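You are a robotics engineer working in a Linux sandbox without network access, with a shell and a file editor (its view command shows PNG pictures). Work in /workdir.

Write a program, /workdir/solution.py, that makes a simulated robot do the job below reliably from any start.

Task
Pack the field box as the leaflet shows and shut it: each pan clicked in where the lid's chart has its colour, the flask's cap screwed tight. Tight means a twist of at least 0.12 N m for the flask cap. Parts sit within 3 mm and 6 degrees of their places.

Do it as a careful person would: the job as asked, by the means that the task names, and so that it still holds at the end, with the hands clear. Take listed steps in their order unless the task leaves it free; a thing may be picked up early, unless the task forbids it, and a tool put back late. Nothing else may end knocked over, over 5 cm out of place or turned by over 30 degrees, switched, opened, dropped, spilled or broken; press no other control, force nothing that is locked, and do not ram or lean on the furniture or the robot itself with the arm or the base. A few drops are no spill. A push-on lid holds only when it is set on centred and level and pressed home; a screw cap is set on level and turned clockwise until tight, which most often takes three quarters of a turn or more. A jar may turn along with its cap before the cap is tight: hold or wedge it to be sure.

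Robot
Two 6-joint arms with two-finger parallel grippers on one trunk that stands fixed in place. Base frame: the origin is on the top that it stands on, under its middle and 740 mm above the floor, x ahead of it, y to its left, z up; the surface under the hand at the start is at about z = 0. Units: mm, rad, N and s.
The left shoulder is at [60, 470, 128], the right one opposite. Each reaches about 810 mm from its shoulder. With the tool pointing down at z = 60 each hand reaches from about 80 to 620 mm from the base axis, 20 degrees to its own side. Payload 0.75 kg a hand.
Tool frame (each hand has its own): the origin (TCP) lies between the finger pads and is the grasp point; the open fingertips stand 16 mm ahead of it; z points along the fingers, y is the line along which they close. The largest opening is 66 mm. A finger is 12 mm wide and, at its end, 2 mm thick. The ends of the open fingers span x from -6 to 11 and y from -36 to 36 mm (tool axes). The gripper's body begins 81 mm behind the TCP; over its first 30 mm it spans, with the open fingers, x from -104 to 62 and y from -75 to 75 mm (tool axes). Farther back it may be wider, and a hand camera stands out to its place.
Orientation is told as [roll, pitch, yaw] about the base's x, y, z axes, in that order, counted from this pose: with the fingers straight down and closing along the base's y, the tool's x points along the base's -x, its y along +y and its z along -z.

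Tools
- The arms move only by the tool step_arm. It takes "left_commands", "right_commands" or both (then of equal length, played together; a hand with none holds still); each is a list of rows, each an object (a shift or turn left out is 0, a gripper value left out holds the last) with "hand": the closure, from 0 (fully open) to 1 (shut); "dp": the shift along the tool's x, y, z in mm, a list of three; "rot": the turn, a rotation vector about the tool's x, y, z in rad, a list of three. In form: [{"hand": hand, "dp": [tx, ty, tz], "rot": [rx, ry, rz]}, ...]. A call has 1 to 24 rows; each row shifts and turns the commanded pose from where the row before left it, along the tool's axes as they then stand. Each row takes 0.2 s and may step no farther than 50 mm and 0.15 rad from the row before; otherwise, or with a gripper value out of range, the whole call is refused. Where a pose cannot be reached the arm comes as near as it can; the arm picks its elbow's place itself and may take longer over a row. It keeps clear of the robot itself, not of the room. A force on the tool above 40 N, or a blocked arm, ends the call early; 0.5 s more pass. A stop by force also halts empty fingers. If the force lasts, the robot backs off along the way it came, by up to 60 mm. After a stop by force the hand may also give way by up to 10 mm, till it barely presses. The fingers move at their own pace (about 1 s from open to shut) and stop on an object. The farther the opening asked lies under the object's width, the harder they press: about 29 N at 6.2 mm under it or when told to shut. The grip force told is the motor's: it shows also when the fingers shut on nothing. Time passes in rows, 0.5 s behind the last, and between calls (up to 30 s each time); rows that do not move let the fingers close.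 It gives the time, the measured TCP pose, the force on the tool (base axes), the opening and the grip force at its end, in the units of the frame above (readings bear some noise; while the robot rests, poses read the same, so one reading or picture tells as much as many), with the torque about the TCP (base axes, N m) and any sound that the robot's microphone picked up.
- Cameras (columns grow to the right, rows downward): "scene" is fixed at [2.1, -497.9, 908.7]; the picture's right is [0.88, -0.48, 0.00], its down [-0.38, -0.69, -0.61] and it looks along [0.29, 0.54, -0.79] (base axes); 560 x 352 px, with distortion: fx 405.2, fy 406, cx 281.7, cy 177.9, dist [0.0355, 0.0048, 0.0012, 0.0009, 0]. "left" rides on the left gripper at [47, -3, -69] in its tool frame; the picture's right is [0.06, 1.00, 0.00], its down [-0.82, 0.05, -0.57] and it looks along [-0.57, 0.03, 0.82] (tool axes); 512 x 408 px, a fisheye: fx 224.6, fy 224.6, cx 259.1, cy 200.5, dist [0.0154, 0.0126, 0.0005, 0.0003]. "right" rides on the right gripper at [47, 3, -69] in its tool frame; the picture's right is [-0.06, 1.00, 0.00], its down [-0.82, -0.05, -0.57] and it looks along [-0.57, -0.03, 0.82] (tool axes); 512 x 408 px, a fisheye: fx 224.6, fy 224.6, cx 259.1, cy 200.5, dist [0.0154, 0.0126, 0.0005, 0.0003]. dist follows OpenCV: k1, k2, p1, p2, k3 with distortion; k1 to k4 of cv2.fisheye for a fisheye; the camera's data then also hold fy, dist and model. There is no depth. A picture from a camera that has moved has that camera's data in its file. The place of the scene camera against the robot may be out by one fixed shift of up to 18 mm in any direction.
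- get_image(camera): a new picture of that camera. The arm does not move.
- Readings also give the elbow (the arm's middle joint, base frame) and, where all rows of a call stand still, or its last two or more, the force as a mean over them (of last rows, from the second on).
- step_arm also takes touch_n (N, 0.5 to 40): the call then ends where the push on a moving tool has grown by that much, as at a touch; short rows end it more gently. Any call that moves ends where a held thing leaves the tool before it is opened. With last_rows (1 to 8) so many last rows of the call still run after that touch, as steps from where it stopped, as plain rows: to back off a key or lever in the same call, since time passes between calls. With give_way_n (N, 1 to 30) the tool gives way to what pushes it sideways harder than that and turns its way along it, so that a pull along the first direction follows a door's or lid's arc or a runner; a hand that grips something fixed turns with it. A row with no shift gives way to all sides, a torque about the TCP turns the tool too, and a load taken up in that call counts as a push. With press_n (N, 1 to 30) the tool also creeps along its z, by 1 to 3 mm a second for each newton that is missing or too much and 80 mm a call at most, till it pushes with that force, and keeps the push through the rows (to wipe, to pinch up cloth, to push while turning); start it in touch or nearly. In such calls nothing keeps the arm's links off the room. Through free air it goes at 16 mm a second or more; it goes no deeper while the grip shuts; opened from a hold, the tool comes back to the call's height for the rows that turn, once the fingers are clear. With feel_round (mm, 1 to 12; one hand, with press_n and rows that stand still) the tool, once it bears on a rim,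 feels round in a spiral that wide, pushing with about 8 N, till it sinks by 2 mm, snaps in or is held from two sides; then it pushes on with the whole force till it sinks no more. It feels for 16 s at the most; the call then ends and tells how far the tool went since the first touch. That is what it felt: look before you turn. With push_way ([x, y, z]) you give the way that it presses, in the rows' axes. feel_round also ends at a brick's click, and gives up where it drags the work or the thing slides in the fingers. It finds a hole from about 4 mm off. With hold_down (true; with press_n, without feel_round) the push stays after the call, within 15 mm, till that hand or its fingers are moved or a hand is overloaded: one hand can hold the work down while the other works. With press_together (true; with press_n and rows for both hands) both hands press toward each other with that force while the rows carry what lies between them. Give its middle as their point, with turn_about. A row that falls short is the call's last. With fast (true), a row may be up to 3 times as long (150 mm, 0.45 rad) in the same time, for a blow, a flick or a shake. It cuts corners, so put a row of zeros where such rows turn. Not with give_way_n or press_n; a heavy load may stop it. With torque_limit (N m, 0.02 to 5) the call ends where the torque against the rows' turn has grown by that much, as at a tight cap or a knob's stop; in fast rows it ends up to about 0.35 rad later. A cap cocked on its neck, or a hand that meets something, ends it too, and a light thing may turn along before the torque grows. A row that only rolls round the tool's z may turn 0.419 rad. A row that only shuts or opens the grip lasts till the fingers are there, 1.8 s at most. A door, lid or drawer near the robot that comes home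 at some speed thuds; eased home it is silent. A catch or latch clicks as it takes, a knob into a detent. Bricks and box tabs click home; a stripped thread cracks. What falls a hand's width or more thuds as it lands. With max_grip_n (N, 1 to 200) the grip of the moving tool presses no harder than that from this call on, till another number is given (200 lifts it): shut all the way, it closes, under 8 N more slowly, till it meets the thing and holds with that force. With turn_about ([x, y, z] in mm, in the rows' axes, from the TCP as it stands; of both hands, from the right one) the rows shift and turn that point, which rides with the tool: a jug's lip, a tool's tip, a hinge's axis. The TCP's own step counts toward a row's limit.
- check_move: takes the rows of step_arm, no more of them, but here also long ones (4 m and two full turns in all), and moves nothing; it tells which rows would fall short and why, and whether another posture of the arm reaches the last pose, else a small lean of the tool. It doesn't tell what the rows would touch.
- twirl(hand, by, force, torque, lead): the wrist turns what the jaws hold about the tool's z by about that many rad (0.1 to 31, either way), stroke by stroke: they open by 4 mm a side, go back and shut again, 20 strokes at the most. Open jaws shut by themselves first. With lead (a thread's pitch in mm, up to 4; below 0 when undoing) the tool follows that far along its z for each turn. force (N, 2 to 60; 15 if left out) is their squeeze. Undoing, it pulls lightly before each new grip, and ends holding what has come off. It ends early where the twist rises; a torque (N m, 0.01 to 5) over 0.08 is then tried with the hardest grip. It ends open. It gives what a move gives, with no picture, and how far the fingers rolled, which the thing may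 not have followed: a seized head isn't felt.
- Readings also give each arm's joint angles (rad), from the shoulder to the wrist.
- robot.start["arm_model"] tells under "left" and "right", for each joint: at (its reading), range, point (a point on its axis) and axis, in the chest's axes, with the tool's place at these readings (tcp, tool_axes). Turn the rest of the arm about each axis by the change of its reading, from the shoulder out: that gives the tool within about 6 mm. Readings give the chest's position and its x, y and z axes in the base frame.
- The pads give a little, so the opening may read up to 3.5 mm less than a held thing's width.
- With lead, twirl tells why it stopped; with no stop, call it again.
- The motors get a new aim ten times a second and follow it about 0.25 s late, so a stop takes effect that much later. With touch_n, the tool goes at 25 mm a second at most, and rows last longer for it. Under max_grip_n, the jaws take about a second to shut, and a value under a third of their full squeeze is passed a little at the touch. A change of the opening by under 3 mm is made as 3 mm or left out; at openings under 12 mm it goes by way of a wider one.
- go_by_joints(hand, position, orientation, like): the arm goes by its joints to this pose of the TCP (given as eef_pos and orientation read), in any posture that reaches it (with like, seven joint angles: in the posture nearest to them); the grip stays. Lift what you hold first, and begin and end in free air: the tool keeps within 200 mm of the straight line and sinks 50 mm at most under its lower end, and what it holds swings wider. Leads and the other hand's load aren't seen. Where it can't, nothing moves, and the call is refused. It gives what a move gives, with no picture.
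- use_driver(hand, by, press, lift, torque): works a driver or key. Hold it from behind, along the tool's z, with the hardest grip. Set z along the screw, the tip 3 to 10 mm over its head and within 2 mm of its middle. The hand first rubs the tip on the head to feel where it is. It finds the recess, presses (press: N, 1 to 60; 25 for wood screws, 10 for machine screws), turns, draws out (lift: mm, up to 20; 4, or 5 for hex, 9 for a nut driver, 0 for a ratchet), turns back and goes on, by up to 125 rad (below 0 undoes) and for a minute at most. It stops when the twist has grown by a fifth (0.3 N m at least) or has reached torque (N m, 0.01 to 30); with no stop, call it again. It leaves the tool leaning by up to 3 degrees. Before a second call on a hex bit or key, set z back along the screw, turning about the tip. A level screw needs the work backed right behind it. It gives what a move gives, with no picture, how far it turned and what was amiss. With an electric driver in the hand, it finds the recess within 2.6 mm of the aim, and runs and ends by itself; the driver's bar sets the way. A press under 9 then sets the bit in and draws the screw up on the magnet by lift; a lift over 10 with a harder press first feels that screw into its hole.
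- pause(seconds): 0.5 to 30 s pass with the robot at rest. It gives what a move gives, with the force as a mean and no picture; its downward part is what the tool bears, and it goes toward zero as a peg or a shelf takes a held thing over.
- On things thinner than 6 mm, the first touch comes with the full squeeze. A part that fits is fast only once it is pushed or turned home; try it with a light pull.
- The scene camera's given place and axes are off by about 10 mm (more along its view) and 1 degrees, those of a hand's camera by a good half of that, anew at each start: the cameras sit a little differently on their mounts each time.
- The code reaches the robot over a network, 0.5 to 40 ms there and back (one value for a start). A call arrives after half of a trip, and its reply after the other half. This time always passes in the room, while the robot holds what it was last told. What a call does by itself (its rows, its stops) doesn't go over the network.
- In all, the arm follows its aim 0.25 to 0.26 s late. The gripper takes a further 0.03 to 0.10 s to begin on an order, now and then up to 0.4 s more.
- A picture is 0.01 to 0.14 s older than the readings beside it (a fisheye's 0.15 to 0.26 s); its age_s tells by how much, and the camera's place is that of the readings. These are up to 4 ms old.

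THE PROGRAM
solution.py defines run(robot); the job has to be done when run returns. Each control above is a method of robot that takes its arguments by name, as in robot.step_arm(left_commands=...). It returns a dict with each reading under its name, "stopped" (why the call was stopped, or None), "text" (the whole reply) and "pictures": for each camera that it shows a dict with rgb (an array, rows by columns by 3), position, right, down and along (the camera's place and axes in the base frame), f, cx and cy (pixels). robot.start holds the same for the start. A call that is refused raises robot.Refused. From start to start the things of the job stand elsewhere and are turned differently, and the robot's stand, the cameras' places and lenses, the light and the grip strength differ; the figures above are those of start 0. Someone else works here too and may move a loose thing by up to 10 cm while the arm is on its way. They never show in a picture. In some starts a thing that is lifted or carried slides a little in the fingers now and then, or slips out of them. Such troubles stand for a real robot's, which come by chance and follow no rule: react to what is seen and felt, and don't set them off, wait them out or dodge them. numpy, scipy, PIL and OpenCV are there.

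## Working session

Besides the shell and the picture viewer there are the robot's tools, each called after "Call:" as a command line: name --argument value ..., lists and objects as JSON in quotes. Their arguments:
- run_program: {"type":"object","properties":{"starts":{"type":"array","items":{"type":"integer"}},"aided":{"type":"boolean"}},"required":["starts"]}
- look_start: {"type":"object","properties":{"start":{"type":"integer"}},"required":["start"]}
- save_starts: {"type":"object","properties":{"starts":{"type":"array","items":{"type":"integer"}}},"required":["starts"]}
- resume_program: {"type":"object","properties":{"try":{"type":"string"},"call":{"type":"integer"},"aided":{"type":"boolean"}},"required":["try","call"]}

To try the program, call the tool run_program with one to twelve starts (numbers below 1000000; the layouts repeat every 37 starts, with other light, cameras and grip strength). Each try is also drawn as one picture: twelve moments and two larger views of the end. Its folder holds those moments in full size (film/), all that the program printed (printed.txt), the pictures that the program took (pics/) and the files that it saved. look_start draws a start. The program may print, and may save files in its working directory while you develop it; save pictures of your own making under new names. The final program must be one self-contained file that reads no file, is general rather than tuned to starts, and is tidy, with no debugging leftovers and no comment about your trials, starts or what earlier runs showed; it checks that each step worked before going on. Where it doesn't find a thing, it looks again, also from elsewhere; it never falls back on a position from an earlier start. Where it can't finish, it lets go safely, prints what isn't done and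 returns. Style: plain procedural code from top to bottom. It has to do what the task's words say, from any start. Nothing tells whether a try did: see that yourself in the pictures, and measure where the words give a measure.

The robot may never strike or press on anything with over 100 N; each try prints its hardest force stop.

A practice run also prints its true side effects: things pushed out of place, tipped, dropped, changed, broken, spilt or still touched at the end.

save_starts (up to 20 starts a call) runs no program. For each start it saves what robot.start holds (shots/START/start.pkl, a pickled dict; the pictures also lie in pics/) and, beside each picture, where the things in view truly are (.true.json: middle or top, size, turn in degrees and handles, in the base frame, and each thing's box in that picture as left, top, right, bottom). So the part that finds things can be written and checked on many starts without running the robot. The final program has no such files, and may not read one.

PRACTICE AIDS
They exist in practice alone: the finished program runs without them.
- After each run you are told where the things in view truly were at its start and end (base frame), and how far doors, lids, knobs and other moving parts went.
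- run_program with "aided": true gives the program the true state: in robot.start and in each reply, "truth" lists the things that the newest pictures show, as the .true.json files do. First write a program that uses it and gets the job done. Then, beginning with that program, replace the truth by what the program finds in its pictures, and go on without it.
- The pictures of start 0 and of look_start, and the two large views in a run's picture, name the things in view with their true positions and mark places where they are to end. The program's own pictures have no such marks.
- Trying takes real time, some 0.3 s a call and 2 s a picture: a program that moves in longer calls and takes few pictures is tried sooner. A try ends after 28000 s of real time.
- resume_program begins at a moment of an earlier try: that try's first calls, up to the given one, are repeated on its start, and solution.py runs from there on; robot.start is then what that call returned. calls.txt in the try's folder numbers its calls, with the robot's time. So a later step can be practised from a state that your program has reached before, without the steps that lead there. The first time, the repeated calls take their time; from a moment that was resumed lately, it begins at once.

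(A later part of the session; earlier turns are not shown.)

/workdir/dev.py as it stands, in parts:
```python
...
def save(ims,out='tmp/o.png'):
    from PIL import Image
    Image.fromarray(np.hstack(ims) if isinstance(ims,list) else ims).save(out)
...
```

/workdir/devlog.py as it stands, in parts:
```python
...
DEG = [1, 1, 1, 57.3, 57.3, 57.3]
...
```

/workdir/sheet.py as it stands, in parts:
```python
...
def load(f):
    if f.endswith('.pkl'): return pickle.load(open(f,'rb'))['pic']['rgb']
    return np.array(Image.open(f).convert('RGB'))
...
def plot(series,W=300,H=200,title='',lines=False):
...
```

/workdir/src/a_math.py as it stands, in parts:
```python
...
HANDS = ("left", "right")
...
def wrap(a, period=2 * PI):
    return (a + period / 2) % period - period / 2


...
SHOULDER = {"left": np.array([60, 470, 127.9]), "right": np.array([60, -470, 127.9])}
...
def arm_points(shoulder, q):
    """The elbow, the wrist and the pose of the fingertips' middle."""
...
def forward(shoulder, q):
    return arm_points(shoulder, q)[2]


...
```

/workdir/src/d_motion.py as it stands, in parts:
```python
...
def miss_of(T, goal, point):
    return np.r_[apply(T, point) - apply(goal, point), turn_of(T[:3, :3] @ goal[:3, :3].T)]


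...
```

```bash
cd /workdir; cat > mot.py <<'E'
exec(open('dev.py').read())
def motion(run):
    R=[]
    for f in glob.glob('runs/%03d_*/motion.pkl'%run):
        f=open(f,'rb')
        while True:
            try: R.append(pickle.load(f))
            except EOFError: break
    return R
E
cat > tmp/lag.py <<'E'
exec(open('mot.py').read())
R=motion(33)
import collections
c=collections.defaultdict(lambda:[0,0])
for r in R:
    k=[w for w in r['who'] if w not in('move_through','move_to','nudge')][:2]; k='<'.join(k); c[k][0]+=1; c[k][1]+=r['t1']-r['t0']
for k,v in sorted(c.items(),key=lambda x:-x[1][1])[:22]: print(k,v[0],'%.0f'%v[1])
D=[r for r in R if not r['stopped'] and not {'lower','bear','relax','turn_cap'}&set(r['who'])]
ims=[]
for j in range(6):
    S=[[[],[]] for _ in range(4)]
    for r in D:
        q=r['q1']; e,wr,T=arm_points(np.zeros(3),q); u=np.array([np.cos(q[0]),np.sin(q[0]),0])
        x=[wr@u,(wr@u*0.7+e@u*0.3),(wr-e)@u,q[5],q[5],q[5]][j]
        if j in(3,4): x=wrap(q[5])
        went=wrap(q-r['q0'])[j]; lag=wrap(r['aims'][-1]-q)[j]
        if abs(went)<0.002 or abs(lag)>0.06: continue
        if len(r['aims'])>1:
            d=wrap(r['aims'][-1]-r['aims'][-2])[j]; d2=wrap(r['aims'][-1]-r['aims'][max(-len(r['aims']),-3)])[j]
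            if abs(d2)<0.004: continue
            went=d2*100
        S[(went>0)+2*(len(r['aims'])>3)][0].append(x); S[(went>0)+2*(len(r['aims'])>3)][1].append(lag*1e3)
    ims.append(plot(S,420,330,'j%d r- g+ (long: b- o+)'%j))
save(np.vstack([np.hstack(ims[:3]),np.hstack(ims[3:])]))
E
python tmp/lag.py
```

```text
travel<look_from 167 781
travel<grasp 22 173
travel<bring 32 156
travel<park 19 127
turn_cap<screw_cap 55 73
lower<set_down 58 68
settle<grasp 48 52
settle<set_down 46 50
bear<press_home 32 43
back_off<grasp 32 30
back_off<put_in 32 30
settle<bring 29 27
screw_cap<attempt 4 25
bring<put_in 16 22
relax<set_down 13 12
relax<press_home 10 9
set_down<put_in 6 7
settle<screw_cap 5 6
relax<screw_cap 5 4
travel<screw_cap 1 4
lower<push_pan 2 2
back_off<screw_cap 2 2
```

View /workdir/tmp/o.png

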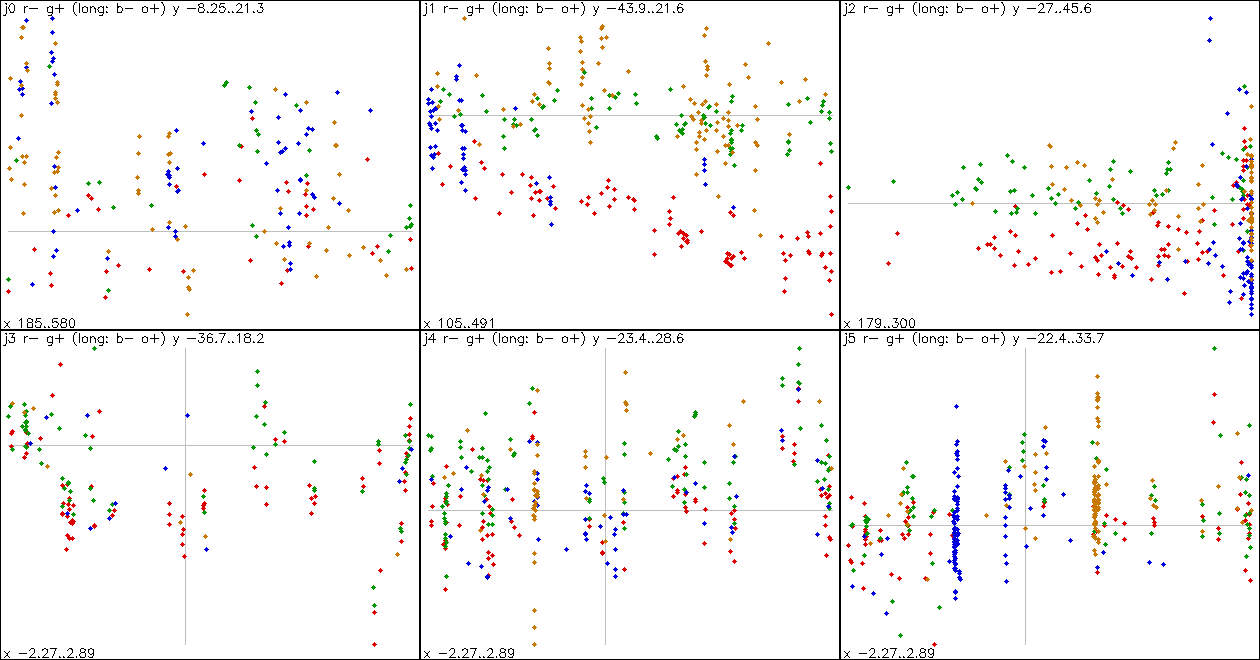

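```bash
cd /workdir; cat > tmp/lag.py <<'E'
exec(open('mot.py').read())
R=motion(33); ims=[]
for h in HANDS:
    D=[r for r in R if r['hand']==h and not r['stopped'] and not {'lower','bear','relax','turn_cap'}&set(r['who'])]
    t=[i for i,r in enumerate(D)]
    E=np.array([miss_of(forward(SHOULDER[h],r['aims'][-1]),forward(SHOULDER[h],r['q1']),(0,0,0)) for r in D])
    ims.append(np.hstack([plot([(t,E[:,k]) for k in range(3)],640,330,h+' xyz'),plot([(t,E[:,k]*1e3) for k in range(3,6)],640,330,h+' rot')]))
save(np.vstack(ims))
E
python tmp/lag.py
```

```text
(no output)
```

View /workdir/tmp/o.png

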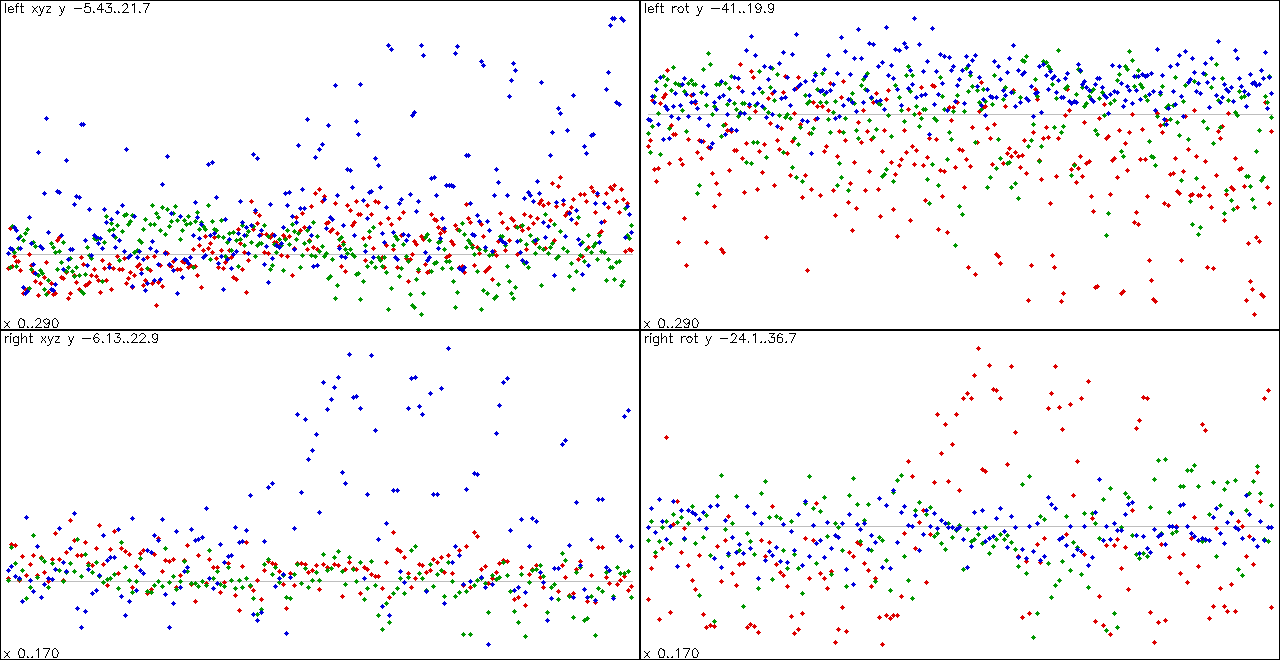

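```bash
cd /workdir; cat > tmp/lag.py <<'E'
exec(open('mot.py').read())
R=motion(33); s=None
for r in R:
    if 'bear' in r['who']:
        if s is None: s=r; print('--',r['held'],r['q0'])
        h=r['hand']
        print('%.0f'%r['t1'],miss_of(forward(SHOULDER[h],r['q1']),forward(SHOULDER[h],s['q0']),(3.5,0,3))*DEG,'dq',np.round((r['q1']-s['q0'])*1e3),'da',np.round((r['aims'][-1]-s['a0'])*1e3),r['force'])
    else: s=None
E
python tmp/lag.py
```

```text
-- lemon pan [-1.27  0.39  1.74 -0.24  1.02 -1.49]
111 [ 0.06  0.3  -2.14  0.1  -0.27 -0.57] dq [-2.  4.  1.  5. -4.  6.] da [ 0.  9.  6. 20. -0.  0.] [-1.35  1.4  13.56]
113 [-0.02  0.39 -2.99  0.25 -0.7  -0.97] dq [-6.  6.  0. 15. -5.  4.] da [ 0. 18. 12. 40. -1.  0.] [-1.92 -1.61 16.82]
-- tangerine pan [-1.2   0.4   1.73 -0.24  1.05 -1.43]
154 [ 0.23 -0.04 -0.17  0.35 -0.48 -0.44] dq [-5.  2. -5. 12.  5. -5.] da [ 0.  9.  6. 20. -1. -0.] [-1.86  2.06 14.06]
155 [ 0.11  0.01 -0.31  0.4  -0.77 -0.71] dq [-7.  2. -5. 18.  4. -5.] da [ 0. 18. 12. 39. -2. -0.] [-1.77 -1.93 19.27]
157 [ 0.26 -0.1  -0.47  0.51 -1.28 -1.16] dq [-12.   2.  -6.  29.   3.  -7.] da [ 0. 24. 17. 54. -3. -0.] [-2.5  -2.08 22.51]
158 [ 0.32 -0.06 -0.7   0.59 -1.49 -1.27] dq [-14.   3.  -7.  33.   3.  -9.] da [ 0. 28. 20. 62. -4. -0.] [-1.77 -4.53 26.27]
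-- None [-1.21  0.39  1.7  -0.22  1.08 -1.43]
166 [ 1.09  0.23 -0.95  0.29 -0.33 -0.38] dq [-1.  4. -4.  9.  3.  1.] da [ 0.  9.  6. 19. -1. -0.] [-0.65 -0.06 14.51]
167 [ 0.98  0.26 -1.03  0.61 -0.94 -0.57] dq [ -7.   4.  -7.  22.   5. -10.] da [ 0. 18. 12. 37. -2. -0.] [-1.46 -1.17 20.36]
169 [ 0.84  0.3  -1.16  0.57 -1.2  -1.06] dq [-10.   4.  -6.  27.   3.  -5.] da [ 0. 26. 19. 55. -3. -0.] [-2.14 -3.85 25.62]
170 [ 0.77  0.74 -1.45  0.81 -1.97 -1.58] dq [-17.   3.  -5.  43.   2. -11.] da [ 0. 35. 25. 71. -5. -0.] [-2.5  -4.35 33.71]
-- opera pan [-1.16  0.4   1.7  -0.04  1.06 -1.5 ]
1012 [ 0.12  0.01 -0.2   0.02 -0.05 -0.11] dq [-0.  0. -0.  1. -0.  1.] da [ 0.  9.  6.  3. -0. -0.] [-1.97  2.52 13.51]
1014 [ 0.17  0.09 -0.42  0.21 -0.23 -0.23] dq [-2.  2. -2.  6.  2. -1.] da [ 0. 18. 12.  6. -1. -0.] [-1.77  2.07 17.61]
1015 [-0.24  0.31 -1.72  0.26 -0.21 -0.29] dq [-3.  4.  0.  6. -1. -1.] da [ 0. 26. 18.  9. -2. -0.] [-2.74  4.1  23.12]
-- mauve pan [-1.13  0.4   1.71 -0.02  1.04  1.66]
1052 [ 0.17 -0.27 -0.    0.09  0.09 -0.  ] dq [ 1.  2. -4. -1.  4.  1.] da [ 0.  9.  6. -3.  0.  0.] [-2.66  6.66 10.28]
1053 [ 0.11 -0.29 -0.11  0.03  0.25  0.06] dq [ 2.  2. -4. -4.  4.  3.] da [ 0. 18. 12. -5. -0.  0.] [-2.56  6.63 17.48]
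1054 [ 0.19 -0.28 -0.22  0.06  0.33  0.05] dq [ 3.  3. -5. -5.  5.  4.] da [ 0. 26. 18. -7. -0.  0.] [-1.23  4.83 20.44]
1056 [ 0.14 -0.16 -0.42  0.07  0.46  0.28] dq [ 4.  4. -5. -8.  6.  2.] da [ 0. 32. 22. -8. -0.  0.] [-1.32  4.37 23.46]
1057 [-0.2   0.15 -1.43  0.08  0.58  0.4 ] dq [  4.   5.  -3. -10.   4.   2.] da [ 0. 36. 25. -9. -0.  0.] [-1.48  3.21 24.91]
-- azure pan [-1.08  0.63  1.46 -0.69  1.27 -1.15]
1109 [ 0.29 -0.11 -0.91  0.05 -1.69 -1.19] dq [-10.  -3.  -6.  29.  -6.  -0.] da [ 0. 10.  6. 62. -9.  0.] [-2.3   0.84 15.18]
-- lagoon pan [-1.21  0.54  1.48 -0.22  1.13 -1.47]
1153 [ 0.15  0.11 -0.16 -0.21 -0.57 -0.61] dq [-3. -3.  5.  8. -8.  5.] da [ 0. 10.  7. 21. -1.  0.] [ 1.18 -3.12  8.66]
1155 [ 0.2   0.51 -1.33 -0.01 -1.1  -1.01] dq [ -7.  -3.   6.  19. -10.   4.] da [ 0. 20. 13. 40. -1.  0.] [ 0.16 -2.99 10.08]
-- leaf green pan [-1.23  0.55  1.46 -0.04  1.15 -1.57]
1192 [ 0.44 -0.75 -0.31 -0.14 -0.11  0.01] dq [-0.  1. -1.  1. -3. -1.] da [ 0. 10.  7.  3. -0. -0.] [-0.67  1.79  8.26]
1193 [ 0.47 -0.17 -1.62  0.08 -0.21 -0.  ] dq [-1.  3. -0.  4. -3. -3.] da [ 0. 20. 13.  7. -1. -0.] [-1.29  3.2  16.96]
-- earth brown pan [-1.19  0.53  1.48 -0.02  1.13  1.6 ]
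1228 [ 0.1  -0.04 -0.49 -0.13 -0.29  0.  ] dq [-2. -2.  5.  4. -7. -3.] da [ 0. 10.  7. -2.  0. -0.] [ 0.63 -2.48 10.16]
1229 [ 0.27  0.07 -0.39 -0.15 -0.24  0.46] dq [ -1.  -2.   5.   3.  -7. -10.] da [ 0. 20. 13. -5.  0. -0.] [ 1.5  -3.2  15.66]
1231 [ 0.52 -0.1  -1.59 -0.4  -0.4   0.58] dq [ -1.  -3.  11.   4. -17. -13.] da [ 0. 30. 20. -7.  1. -0.] [ 2.16 -3.72 17.64]
-- black pan [-1.14  0.54  1.48  0.01  1.13  1.64]
1276 [-0.55  0.62 -2.1   0.38  0.14  0.  ] dq [-1.  5. -2.  1.  3. -1.] da [ 0. 10.  7. -5.  0. -0.] [ 0.58 -1.58  4.13]
1278 [-0.43  0.57 -2.22  0.17  0.37  0.29] dq [ 2.  5. -0. -5.  1. -1.] da [ 0. 20. 13. -9.  0. -0.] [ 1.06 -1.03 10.36]
1279 [-0.4   0.55 -2.33  0.09  0.58  0.4 ] dq [  4.   5.  -1. -10.   1.   1.] da [  0.  30.  20. -13.   1.  -0.] [ 1.26 -1.88 16.91]
1280 [-0.36  0.54 -2.44  0.03  0.74  0.52] dq [  5.   6.  -1. -13.   1.   2.] da [  0.  40.  26. -17.   1.  -0.] [ 2.26 -3.07 21.3 ]
1282 [-0.36  0.54 -2.64  0.03  0.74  0.52] dq [  5.   6.  -1. -13.   1.   2.] da [  0.  45.  30. -19.   1.  -0.] [ 3.11 -4.96 25.54]
1283 [-0.28 -0.21 -3.55 -0.12  0.81  0.57] dq [  6.   8.  -1. -15.  -3.   2.] da [  0.  49.  33. -20.   1.  -0.] [ 2.55 -3.16 25.32]
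```

```bash
cd /workdir && wc -l src/*.py
```

```text
  297 src/a_math.py
  189 src/a_parts.py
  389 src/b_vision.py
  252 src/c_plan.py
  186 src/d_motion.py
  132 src/e_survey.py
  251 src/f_handle.py
  154 src/g_close.py
  104 src/h_job.py
 1954 total
```

```bash
cd /workdir && cat src/a_math.py src/a_parts.py
```

```text
"""Pack the field box as its leaflet shows and shut it.

Lengths are in mm and angles in rad. A pose is a 4x4 matrix. The box's frame has
its origin on the table under the box's middle, x to the right as seen from the
front and y toward the hinge. A part's frame has its origin under the part's
middle and x along its length.
"""
import contextlib
import functools
import itertools
import operator

import cv2
import numpy as np
from scipy.ndimage import gaussian_filter1d, map_coordinates
from scipy.optimize import linear_sum_assignment
from scipy.spatial.transform import Rotation

inv = np.linalg.inv
norm = np.linalg.norm
first = operator.itemgetter(0)
PI = np.pi
HANDS = ("left", "right")

# Everything that the program learns while it runs.
W = {}


class Trouble(Exception):
    """A step did not work."""


# ---------------------------------------------------------------- geometry

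def rot_x(a):
    c, s = np.cos(a), np.sin(a)
    return np.array([[1, 0, 0], [0, c, -s], [0, s, c]])


def rot_y(a):
    c, s = np.cos(a), np.sin(a)
    return np.array([[c, 0, s], [0, 1, 0], [-s, 0, c]])


def rot_z(a):
    c, s = np.cos(a), np.sin(a)
    return np.array([[c, -s, 0], [s, c, 0], [0, 0, 1]])


def pose(R=None, t=(0, 0, 0)):
    T = np.eye(4)
    if R is not None:
        T[:3, :3] = R
    T[:3, 3] = t
    return T


def flat(x, y, yaw, z=0.0):
    return pose(rot_z(yaw), (x, y, z))


def turn_of(R):
    return Rotation.from_matrix(R).as_rotvec()


def turned(v):
    return cv2.Rodrigues(np.asarray(v, float))[0]


def from_vector(x):
    return pose(turned(x[3:6]), x[:3])


def to_vector(T):
    return np.r_[T[:3, 3], turn_of(T[:3, :3])]


def apply(T, points):
    return np.asarray(points, float) @ T[:3, :3].T + T[:3, 3]


def shifted(T, d):
    return pose(T[:3, :3], T[:3, 3] + d)


def raised(T, dz):
    return shifted(T, np.array([0, 0, dz]))


def yaw_of(T):
    return np.arctan2(T[1, 0], T[0, 0])


def tilt_of(T):
    return np.arccos(np.clip(abs(T[2, 2]), 0, 1))


def wrap(a, period=2 * PI):
    return (a + period / 2) % period - period / 2


def unit(v):
    return v / (norm(v, axis=-1, keepdims=True) + 1e-12)


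def solve(residuals, x, prior, scale, rounds=4):
    """Robust Gauss-Newton fit. `prior` holds the spreads of x about zero.

    Returns x and its information matrix without the prior.
    """
    x = np.array(x, float)
    prior = np.asarray(prior, float)
    for _ in range(rounds):
        r = residuals(x)
        J = np.stack([(residuals(x + d) - r) / d.sum() for d in np.diag(prior * 1e-4)], 1)
        weight = 1 / (scale ** 2 + r ** 2)
        info = J.T @ (J * weight[:, None])
        x -= np.linalg.solve(info + np.diag(prior ** -2), J.T @ (r * weight) + x / prior ** 2)
    return x, info


# -------------------------------------------------------------- kinematics

SHOULDER = {"left": np.array([60, 470, 127.9]), "right": np.array([60, -470, 127.9])}
DOWN = np.diag([-1.0, 1, -1])
UPPER_ARM, CRANK = np.hypot(59.55, 300), np.arctan2(59.55, 300)
FOREARM, WRIST_TO_TCP, TCP_TO_TIP = 300.0, 199.7, 16.0
TIP = pose(t=(0, 0, TCP_TO_TIP))
JOINT_LOW = np.array([-2.9, -1.7, 0.36, -2.6, 0.25, -2.9])
JOINT_HIGH = np.array([2.9, 1.18, 3.0, 2.6, 2.1, 2.9])


def arm_points(shoulder, q):
    """The elbow, the wrist and the pose of the fingertips' middle."""
    R = rot_z(q[0]) @ rot_y(q[1])
    elbow = shoulder + R @ [59.55, 0, 300]
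    R = R @ rot_y(q[2])
    wrist = elbow + R[:, 2] * FOREARM
    R = R @ rot_z(q[3]) @ rot_y(q[4]) @ rot_z(q[5])
    return elbow, wrist, pose(R, wrist + R[:, 2] * (WRIST_TO_TCP + TCP_TO_TIP))


def forward(shoulder, q):
    return arm_points(shoulder, q)[2]


def backward(shoulder, T):
    """The joint angles, elbow up, that put the fingertips at T."""
    w = T[:3, 3] - (WRIST_TO_TCP + TCP_TO_TIP) * T[:3, 2] - shoulder
    swing = np.arctan2(w[1], w[0])
    cosine = (w @ w - UPPER_ARM ** 2 - FOREARM ** 2) / (2 * UPPER_ARM * FOREARM)
    bend = np.arccos(np.clip(cosine, -1, 1))
    lean = np.arctan2(np.hypot(w[0], w[1]), w[2]) - np.arctan2(
        FOREARM * np.sin(bend), UPPER_ARM + FOREARM * np.cos(bend))
    M = (rot_z(swing) @ rot_y(lean + bend)).T @ T[:3, :3]
    return np.array([swing, lean - CRANK, bend + CRANK, np.arctan2(M[1, 2], M[0, 2]),
                     np.arccos(np.clip(M[2, 2], -1, 1)), np.arctan2(M[2, 1], -M[2, 0])])


def read_pose(hand, reply):
    R = Rotation.from_euler("xyz", reply[hand + "_orientation"]).as_matrix() @ DOWN
    return pose(R, reply[hand + "_eef_pos"]) @ TIP


def read_joints(hand, reply):
    return backward(SHOULDER[hand], read_pose(hand, reply))


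# W["state"] holds what the pictures have taught: for each arm its true joint angles
# minus their readings and the shift of its shoulder, then the box's x, y and yaw.
ARM_SPREAD = [0.025, 0.02, 0.025, 0.05, 0.04, 0.05, 6, 6, 2]


def offsets(hand, state=None):
    return (W["state"] if state is None else state)[9 * HANDS.index(hand):][:6]


def shoulder_of(hand, state=None):
    return SHOULDER[hand] + (W["state"] if state is None else state)[9 * HANDS.index(hand) + 6:][:3]


def box_pose(state=None):
    return flat(*(W["state"] if state is None else state)[18:])


def pose_at(hand, q):
    return forward(shoulder_of(hand), q)


def joints_for(hand, T):
    return backward(shoulder_of(hand), T)


def joints(hand):
    return read_joints(hand, W["reply"]) + offsets(hand)


def tips(hand):
    return pose_at(hand, joints(hand))


# ----------------------------------------------------------------- cameras

def project(lens, points):
    """Pixels of points given in a fisheye camera's frame."""
    k = lens["dist"]
    x, y, z = points[..., 0], points[..., 1], points[..., 2]
    r = np.hypot(x, y) + 1e-9
    a = np.arctan2(r, z)
    s = a * a
    gain = a * (1 + s * (k[0] + s * (k[1] + s * (k[2] + s * k[3])))) / r
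    return np.stack([lens["cx"] + lens["f"] * gain * x, lens["cy"] + lens["fy"] * gain * y], -1)


def sample(image, pixels):
    """Bilinear samples of a float image at an array of pixels."""
    at = [pixels[..., 1], pixels[..., 0]]
    if image.ndim == 2:
        return map_coordinates(image, at, order=1, mode="nearest")
    return np.stack([sample(image[..., c], pixels) for c in range(image.shape[2])], -1)


def along(a, b, count):
    """Marks spread over a line. A mark is a point and the line's direction there."""
    a, b = np.array(a, float), np.array(b, float)
    points = a + (b - a) * ((np.arange(count) + 0.5) / count)[:, None]
    return np.c_[points, np.tile(unit(b - a), (count, 1))]


def outline(x0, x1, y0, y1, z, spacing, corner=2.0):
    """Marks on a level rectangle, anticlockwise."""
    marks = []
    corners = np.array([[x0, y0, z], [x1, y0, z], [x1, y1, z], [x0, y1, z]], float)
    for a, b in zip(corners, np.roll(corners, -1, 0)):
        inset = corner * unit(b - a)
        marks.append(along(a + inset, b - inset, max(2, int(norm(b - a) / spacing))))
    return np.vstack(marks)


def ring(x, y, z, radius, count):
    """Marks on a level circle, anticlockwise."""
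    a = np.arange(count) * 2 * PI / count
    return np.c_[x + radius * np.cos(a), y + radius * np.sin(a), 0 * a + z, -np.sin(a), np.cos(a), 0 * a]


def silhouette(points, eye, spacing=3.0):
    """Marks on the outline that a convex body shows to the eye, anticlockwise."""
    axis = unit(points.mean(0) - eye)
    right = unit(np.cross(axis, np.eye(3)[abs(axis).argmin()]))
    seen = (points - eye) @ np.c_[right, np.cross(axis, right), axis]
    hull = points[cv2.convexHull((seen[:, :2] / seen[:, 2:]).astype(np.float32),
                                 clockwise=True, returnPoints=False)[:, 0]]
    sides = np.roll(hull, -1, 0) - hull
    ends = np.cumsum(norm(sides, axis=1))
    way = np.arange(spacing / 2, ends[-1], spacing)
    k = np.searchsorted(ends, way)
    return np.c_[hull[k] + sides[k] - unit(sides[k]) * (ends[k] - way)[:, None], unit(sides[k])]


def moved(T, marks):
    return np.c_[apply(T, marks[:, :3]), marks[:, 3:] @ T[:3, :3].T]


def line_pixels(lens, marks):
    """Pixels of marks given in the camera's frame, and the normals to their right."""
    pixels = project(lens, marks[:, :3])
    d = unit(project(lens, marks[:, :3] + 0.3 * marks[:, 3:]) - pixels)
    return pixels, np.c_[-d[:, 1], d[:, 0]]


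def line_errors(lens, marks, found):
    pixels, normals = line_pixels(lens, marks)
    return ((found - pixels) * normals).sum(1)


def trace(lens, image, marks, reach, ridge=False):
    """Looks up to `reach` mm to either side of each mark for a bright ridge or a rising edge.

    Returns the pixels found and their contrast.
    """
    pixels, normals = line_pixels(lens, marks)
    scale = lens["f"] / norm(marks[:, :3], axis=1, keepdims=True)
    across, lengthwise = normals * scale, normals[:, ::-1] * [1, -1] * scale
    steps = np.arange(-reach - 4, reach + 4.01, 0.2)
    line = pixels[:, None] + steps[None, :, None] * across[:, None]
    profile = np.mean([sample(image, line + s * lengthwise[:, None]) for s in (-2, -1, 0, 1, 2)], 0)
    sigma = 5 * max(1.1 if ridge else 0.4, 1 / np.median(scale))
    if ridge:
        response = -gaussian_filter1d(profile - profile.mean(1, keepdims=True), sigma, order=2) * sigma ** 2
    else:
        response = gaussian_filter1d(profile, sigma, order=1) * sigma
    before, middle, after = response[:, :-2], response[:, 1:-1], response[:, 2:]
    peak = (middle >= before) & (middle > after) & (abs(steps[1:-1]) <= reach)
    k = np.where(peak, middle, -np.inf).argmax(1)
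    a, b, c = (r[np.arange(len(k)), k] for r in (before, middle, after))
    offset = steps[k + 1] + 0.1 * np.clip((a - c) / (a - 2 * b + c - 1e-9), -1, 1)
    return pixels + offset[:, None] * across, np.where(peak.any(1), b, 0)


# -------------------------------------------------------------- the things

def grid(x0, x1, y0, y1, z0=0, z1=0, spacing=1.0):
    """Points that fill a block."""
    axes = [np.linspace(a, b, int(np.ceil((b - a) / spacing)) + 1) for a, b in ((x0, x1), (y0, y1), (z0, z1))]
    return np.stack(np.meshgrid(*axes), -1).reshape(-1, 3)


def rounded_block(length, width, height, radius):
    ball = unit(grid(-1, 1, -1, 1, -1, 1, 0.7)) * radius
    corners = np.array(list(itertools.product((-1, 1), repeat=3))) * (np.array([length, width, height]) / 2 - radius)
    return (corners[:, None] + ball).reshape(-1, 3) + [0, 0, height / 2]


def rod(sections, z):
    """A round body along x, from (x, radius) sections."""
    return np.vstack([ring(0, 0, x, radius, 24)[:, [2, 0, 1]] + [0, 0, z] for x, radius in sections])


def blob(length, width, x=0.0, gap=2.0):
    """A pattern: points inside a rectangle, and points round it."""
    around = grid(-length / 2 - gap - 5, length / 2 + gap + 5, -width / 2 - gap - 5, width / 2 + gap + 5)
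    around = around[(abs(around[:, :2]) > [length / 2 + gap, width / 2 + gap]).any(1)]
    return grid(1 - length / 2, length / 2 - 1, 1 - width / 2, width / 2 - 1) + [x, 0, 0], around + [x, 0, 0]


def lines(marks):
    """A pattern of thin lines."""
    return np.vstack([marks[:, :3] + k * marks[:, 3:] for k in range(-4, 5)]), np.zeros((0, 3))


def rib_marks():
    """The middle lines of the ribs round the box's sockets."""
    marks = []
    edges = np.array([-112.8, -86.7, -59.7, -32.7, -5.7, 20.4])
    for near, far in ((22.6, 57.7), (-27.7, 7.4)):
        marks += [along((x, near + 3, 7), (x, far - 3, 7), 4) for x in edges]
        marks += [along((a + 3, y, 7), (b - 3, y, 7), 3) for a, b in zip(edges, edges[1:]) for y in (near, far)]
    for socket in ((42.9, 69.2, -13.4, 65.6, 8.5), (84.1, 124.4, -28.5, 3.9, 8.5),
                   (62.9, 107.1, -65.3, -43.3, 8.3), (81.1, 127.9, 18.9, 65.7, 11)):
        marks.append(outline(*socket, 8, 3))
    return np.vstack(marks)


RIBS = rib_marks()
WALL_FEET = outline(-130.3, 130.3, -70, 70, 5, 10, 4) * [1, 1, 1, -1, -1, -1]
WELLS = np.vstack([outline(-65.5, 65.5, -25, 25, 11, 6, 3)]
                  + [along((x, -22, 11), (x, 22, 11), 8) for x in (-22, 22)])
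FLOOR, TRAY_FLOOR, LID_OPEN = 5.0, 4.0, np.radians(108)
TRAY_HALF = np.array([134, 124])
PAN_SOCKETS = [flat(-100.2 + 27 * i, y, PI / 2, FLOOR) for y in (40.15, -10.15) for i in range(5)]
CHART = np.array([[-89 + 44.5 * i, y, 28] for y in (-100, -48) for i in range(5)])
LID_DEPTH, REST_HEIGHT = 31.0, 8.5
# The cap's height on the flask when it is set on and when it is tight, and its thread.
CAP_ON, CAP_DOWN, PITCH = 22.5, 18.0, 3.0

# A colour is a hue in degrees with the ranges of its saturation and of its brightness against white.
BLACK = (None, (0, 0.17), (0, 0.52))
PAINTS = {"lemon": (55, (0.3, 1), (0.7, 9)), "tangerine": (20, (0.45, 1), (0.88, 9)),
          "vermilion": (0, (0.46, 1), (0.6, 9)), "opera": (-30, (0.25, 1), (0.6, 9)),
          "mauve": (-89, (0.28, 1), (0.3, 9)), "azure": (-132, (0.35, 1), (0.4, 9)),
          "lagoon": (-177, (0.42, 1), (0.4, 9)), "leaf green": (116, (0.33, 1), (0.3, 9)),
          "earth brown": (19, (0.25, 1), (0.25, 0.88)), "black": BLACK}
TRAY_RIM = (-135, (0.15, 1), (0.15, 1.1))

# size: length, width, height.  turns: in how many ways round it is the same.
# colour, pattern, level: what it is searched by, and at what height.
# body: a convex body of that colour.  edges, ridges: lines on it.  These are fitted.
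# grips: (axis along which the fingers close, place along x, opening, cost).
# hold: the height of the fingertips above its bottom.  squeeze: the grip force.
# seat: its place in the box.  entry: how far above its seat it meets the box.
PARTS = {name + " pan": dict(
    size=(32, 22, 13), turns=2, colour=colour, pattern=blob(29, 19), level=13,
    body=grid(-14.65, 14.65, -9.63, 9.63, 13, 13, 99), grips=[(0, 0, 32, 0), (1, 0, 22, 3)],
    hold=6.0, squeeze=200, seat=None, entry=3.0) for name, colour in PAINTS.items()}
PANS = list(PARTS)
PARTS.update({
    "flask": dict(
        size=(42, 42, 27), turns=4, colour=(-152, (0.25, 0.6), (0.2, 9)), pattern=blob(42, 42, gap=5), level=13,
        body=rounded_block(41.5, 41.5, 18, 2), edges=ring(0, 0, 27, 12.5, 24), grips=[(0, 0, 42, 0), (1, 0, 42, 0)],
        hold=7.5, squeeze=200, seat=flat(104.5, 42.3, 0, FLOOR), entry=6.5),
    "cap": dict(
        size=(36, 36, 11), turns=12, colour=BLACK, pattern=blob(30, 30, gap=6), level=8,
        body=np.vstack([ring(0, 0, z, 17.85, 48)[:, :3] for z in (0, 11)]), grips=[(0, 0, 36, 0)],
        hold=3.5, squeeze=200, seat=None, entry=5.0),
    "sponge": dict(
        size=(36, 28, 22), turns=2, colour=(45, (0.3, 1), (0.3, 9)), pattern=blob(36, 28, gap=6), level=13,
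        body=rounded_block(35.3, 27.3, 22.5, 3), grips=[(0, 0, 36, 0), (1, 0, 28, 0)],
        hold=9.0, squeeze=8, seat=flat(104.25, -12.3, 0, FLOOR), entry=5.0),
    "tube": dict(
        size=(72, 22, 16), turns=1, colour=(None, (0, 0.6), (0, 0.55)), level=11,
        pattern=(np.vstack([grid(26, 35, -4, 4), grid(5, 12, -6, 6)]),
                 np.vstack([grid(-26, 1, -7, 7), grid(15, 22, -5, 5), grid(24, 38, 9, 12), grid(24, 38, -12, -9)])),
        edges=np.vstack([along((22.3, 3, 15.7), (22.3, -3, 15.7), 4), along((13.6, -5, 13.5), (13.6, 5, 13.5), 5),
                         along((5.7, 6, 12.8), (5.7, -6, 12.8), 5), along((-27.7, -8, 6.4), (-27.7, 8, 6.4), 5),
                         along((24, -5.6, 9), (35, -5.6, 9), 4), along((35, 5.6, 9), (24, 5.6, 9), 4),
                         along((0, -9.1, 8), (-27, -10.3, 5), 8), along((-27, 10.3, 5), (0, 9.1, 8), 8)]),
        grips=[(1, -3, 18, 0), (1, 12, 17, 1), (1, 29, 11, 4)],
        hold=4.5, squeeze=12, seat=flat(56.05, 26.1, PI / 2, FLOOR), entry=6.5),
    "brush": dict(
        size=(135, 11, 11), turns=1, colour=(1, (0.35, 1), (0.2, 9)), pattern=blob(104, 10, -15.5), level=14,
        body=rod([(-67.5, 3.3), (-65.5, 5.3), (33, 5.45), (35, 4)], 5.5),
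        edges=along((35, -2.5, 10.5), (35, 2.5, 10.5), 4),
        grips=[(1, 0, 11, 0), (1, -50, 11, 1), (1, 12, 11, 0.3)],
        hold=1.5, squeeze=200, seat=flat(-45.4, -52.4, 0, 10), entry=6.0),
    "eraser": dict(
        size=(40, 18, 16), turns=2, colour=(4, (0.18, 0.45), (0.4, 9)), pattern=blob(40, 18, gap=5), level=10,
        body=rounded_block(40, 18, 16, 1.5), grips=[(0, 0, 40, 0), (1, 0, 18, 0)],
        hold=7.0, squeeze=15, seat=flat(85, -54.3, 0, FLOOR), entry=5.0),
    "insert": dict(
        size=(162, 52, 11), turns=2, colour=None, pattern=lines(WELLS), level=11,
        ridges=WELLS, grips=[(1, 0, 52, 0), (1, 22, 52, 0.5), (1, -22, 52, 0.5)],
        hold=3.0, squeeze=200, seat=flat(-46.2, 14.6, 0, FLOOR + 13), entry=14.0),
})


def solid(name, T, x0, x1, y0, y1, z0, z1):
    low, high = np.array([x0, y0, z0], float), np.array([x1, y1, z1], float)
    return name, T @ pose(t=(low + high) / 2), (high - low) / 2


def part_solids(name, T, grown=0.0):
    x, y, z = np.array(PARTS[name]["size"]) / [2, 2, 1] + grown
    if name == "flask":
        return [solid(name, T, -x, x, -y, y, 0, z - 9), solid(name, T, -14, 14, -14, 14, 0, z)]
    return [solid(name, T, -x, x, -y, y, 0, z)]


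def lid_pose(angle):
    """The lid's frame: on the hinge, with y and z as the box has them when it is shut."""
    return box_pose() @ pose(rot_x(-angle), (0, 74.5, 13))


def lid_solids():
    T = lid_pose(W["lid"])
    return [solid("lid", T, *block) for block in (
        (-133, 133, -147, 0, 28, 31), (-133, 133, -148, -144, 0, 31), (-133, 133, -4, -1, 0, 31),
        (-133, -130, -147, 0, 0, 31), (130, 133, -147, 0, 0, 31), (-20, 20, -155, -147, 2, 14))]


def place_of(name):
    """Where a part was last seen. Parts in the box are kept in the box's frame."""
    return box_pose() @ W["boxed"][name] if name in W["boxed"] else W["loose"].get(name)


def mark_missing(name, near):
    """Notes that a part is no longer where it was, and where to look for it first."""
    W["loose"].pop(name, None)
    W["boxed"].pop(name, None)
    W["hints"][name] = np.array(near[:2])


def same_way_round(name, T, like):
    """Of the poses in which a part looks the same, the one turned most like another."""
    turns = PARTS[name]["turns"]
    return min((T @ flat(0, 0, 2 * PI * k / turns) for k in range(turns)),
               key=lambda X: abs(wrap(yaw_of(X) - yaw_of(like))))


def levelled(T):
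    return flat(*T[:2, 3], yaw_of(T), T[2, 3])


def furniture():
    """The table and what stands round the work."""
    here, (x, y) = np.eye(4), TRAY_HALF
    solids = [solid("table", here, -500, 900, -900, 900, -50, 0), solid("pole", here, -60, 60, -60, 60, 0, 900)]
    for base in (flat(*shoulder_of(hand)[:2], k * PI / 4) for hand in HANDS for k in range(4)):
        solids += [solid("base", base, -102, 102, -42, 42, 0, 70), solid("base", base, -74, 74, -31, 31, 0, 190)]
    for T in W["trays"]:
        solids += [solid("tray", T, *block, 0, 12) for block in (
            (-x, x, -y, 7 - y), (-x, x, y - 7, y), (-x, 7 - x, -y, y), (x - 7, x, -y, y))]
    if W["trays"]:
        corners = apply(max(W["trays"], key=lambda T: T[1, 3]), grid(-x, x, -y, y, spacing=999))
        near, far = corners.min(0), corners.max(0)
        solids += [solid("leaflet", pose(rot_y(0.52), (far[0] + 16, near[1], 0)), 0, 300, -440, 115, -50, 320),
                   solid("wall", here, -500, 900, far[1] + 90, 900, 0, 900)]
    if W["rests"] is not None:
        solids += [solid("rests", W["rests"], k - 5, k + 5, -13, 13, -REST_HEIGHT, 5) for k in (-30, 30)]
    return solids


def support(point):
    """The height of the table, tray or box at a point."""
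    if W["lid"] is not None and (abs(apply(inv(box_pose()), point)[:2]) < [130, 70]).all():
        return FLOOR
    return TRAY_FLOOR * any((abs(apply(inv(T), point)[:2]) < TRAY_HALF).all() for T in W["trays"])
```

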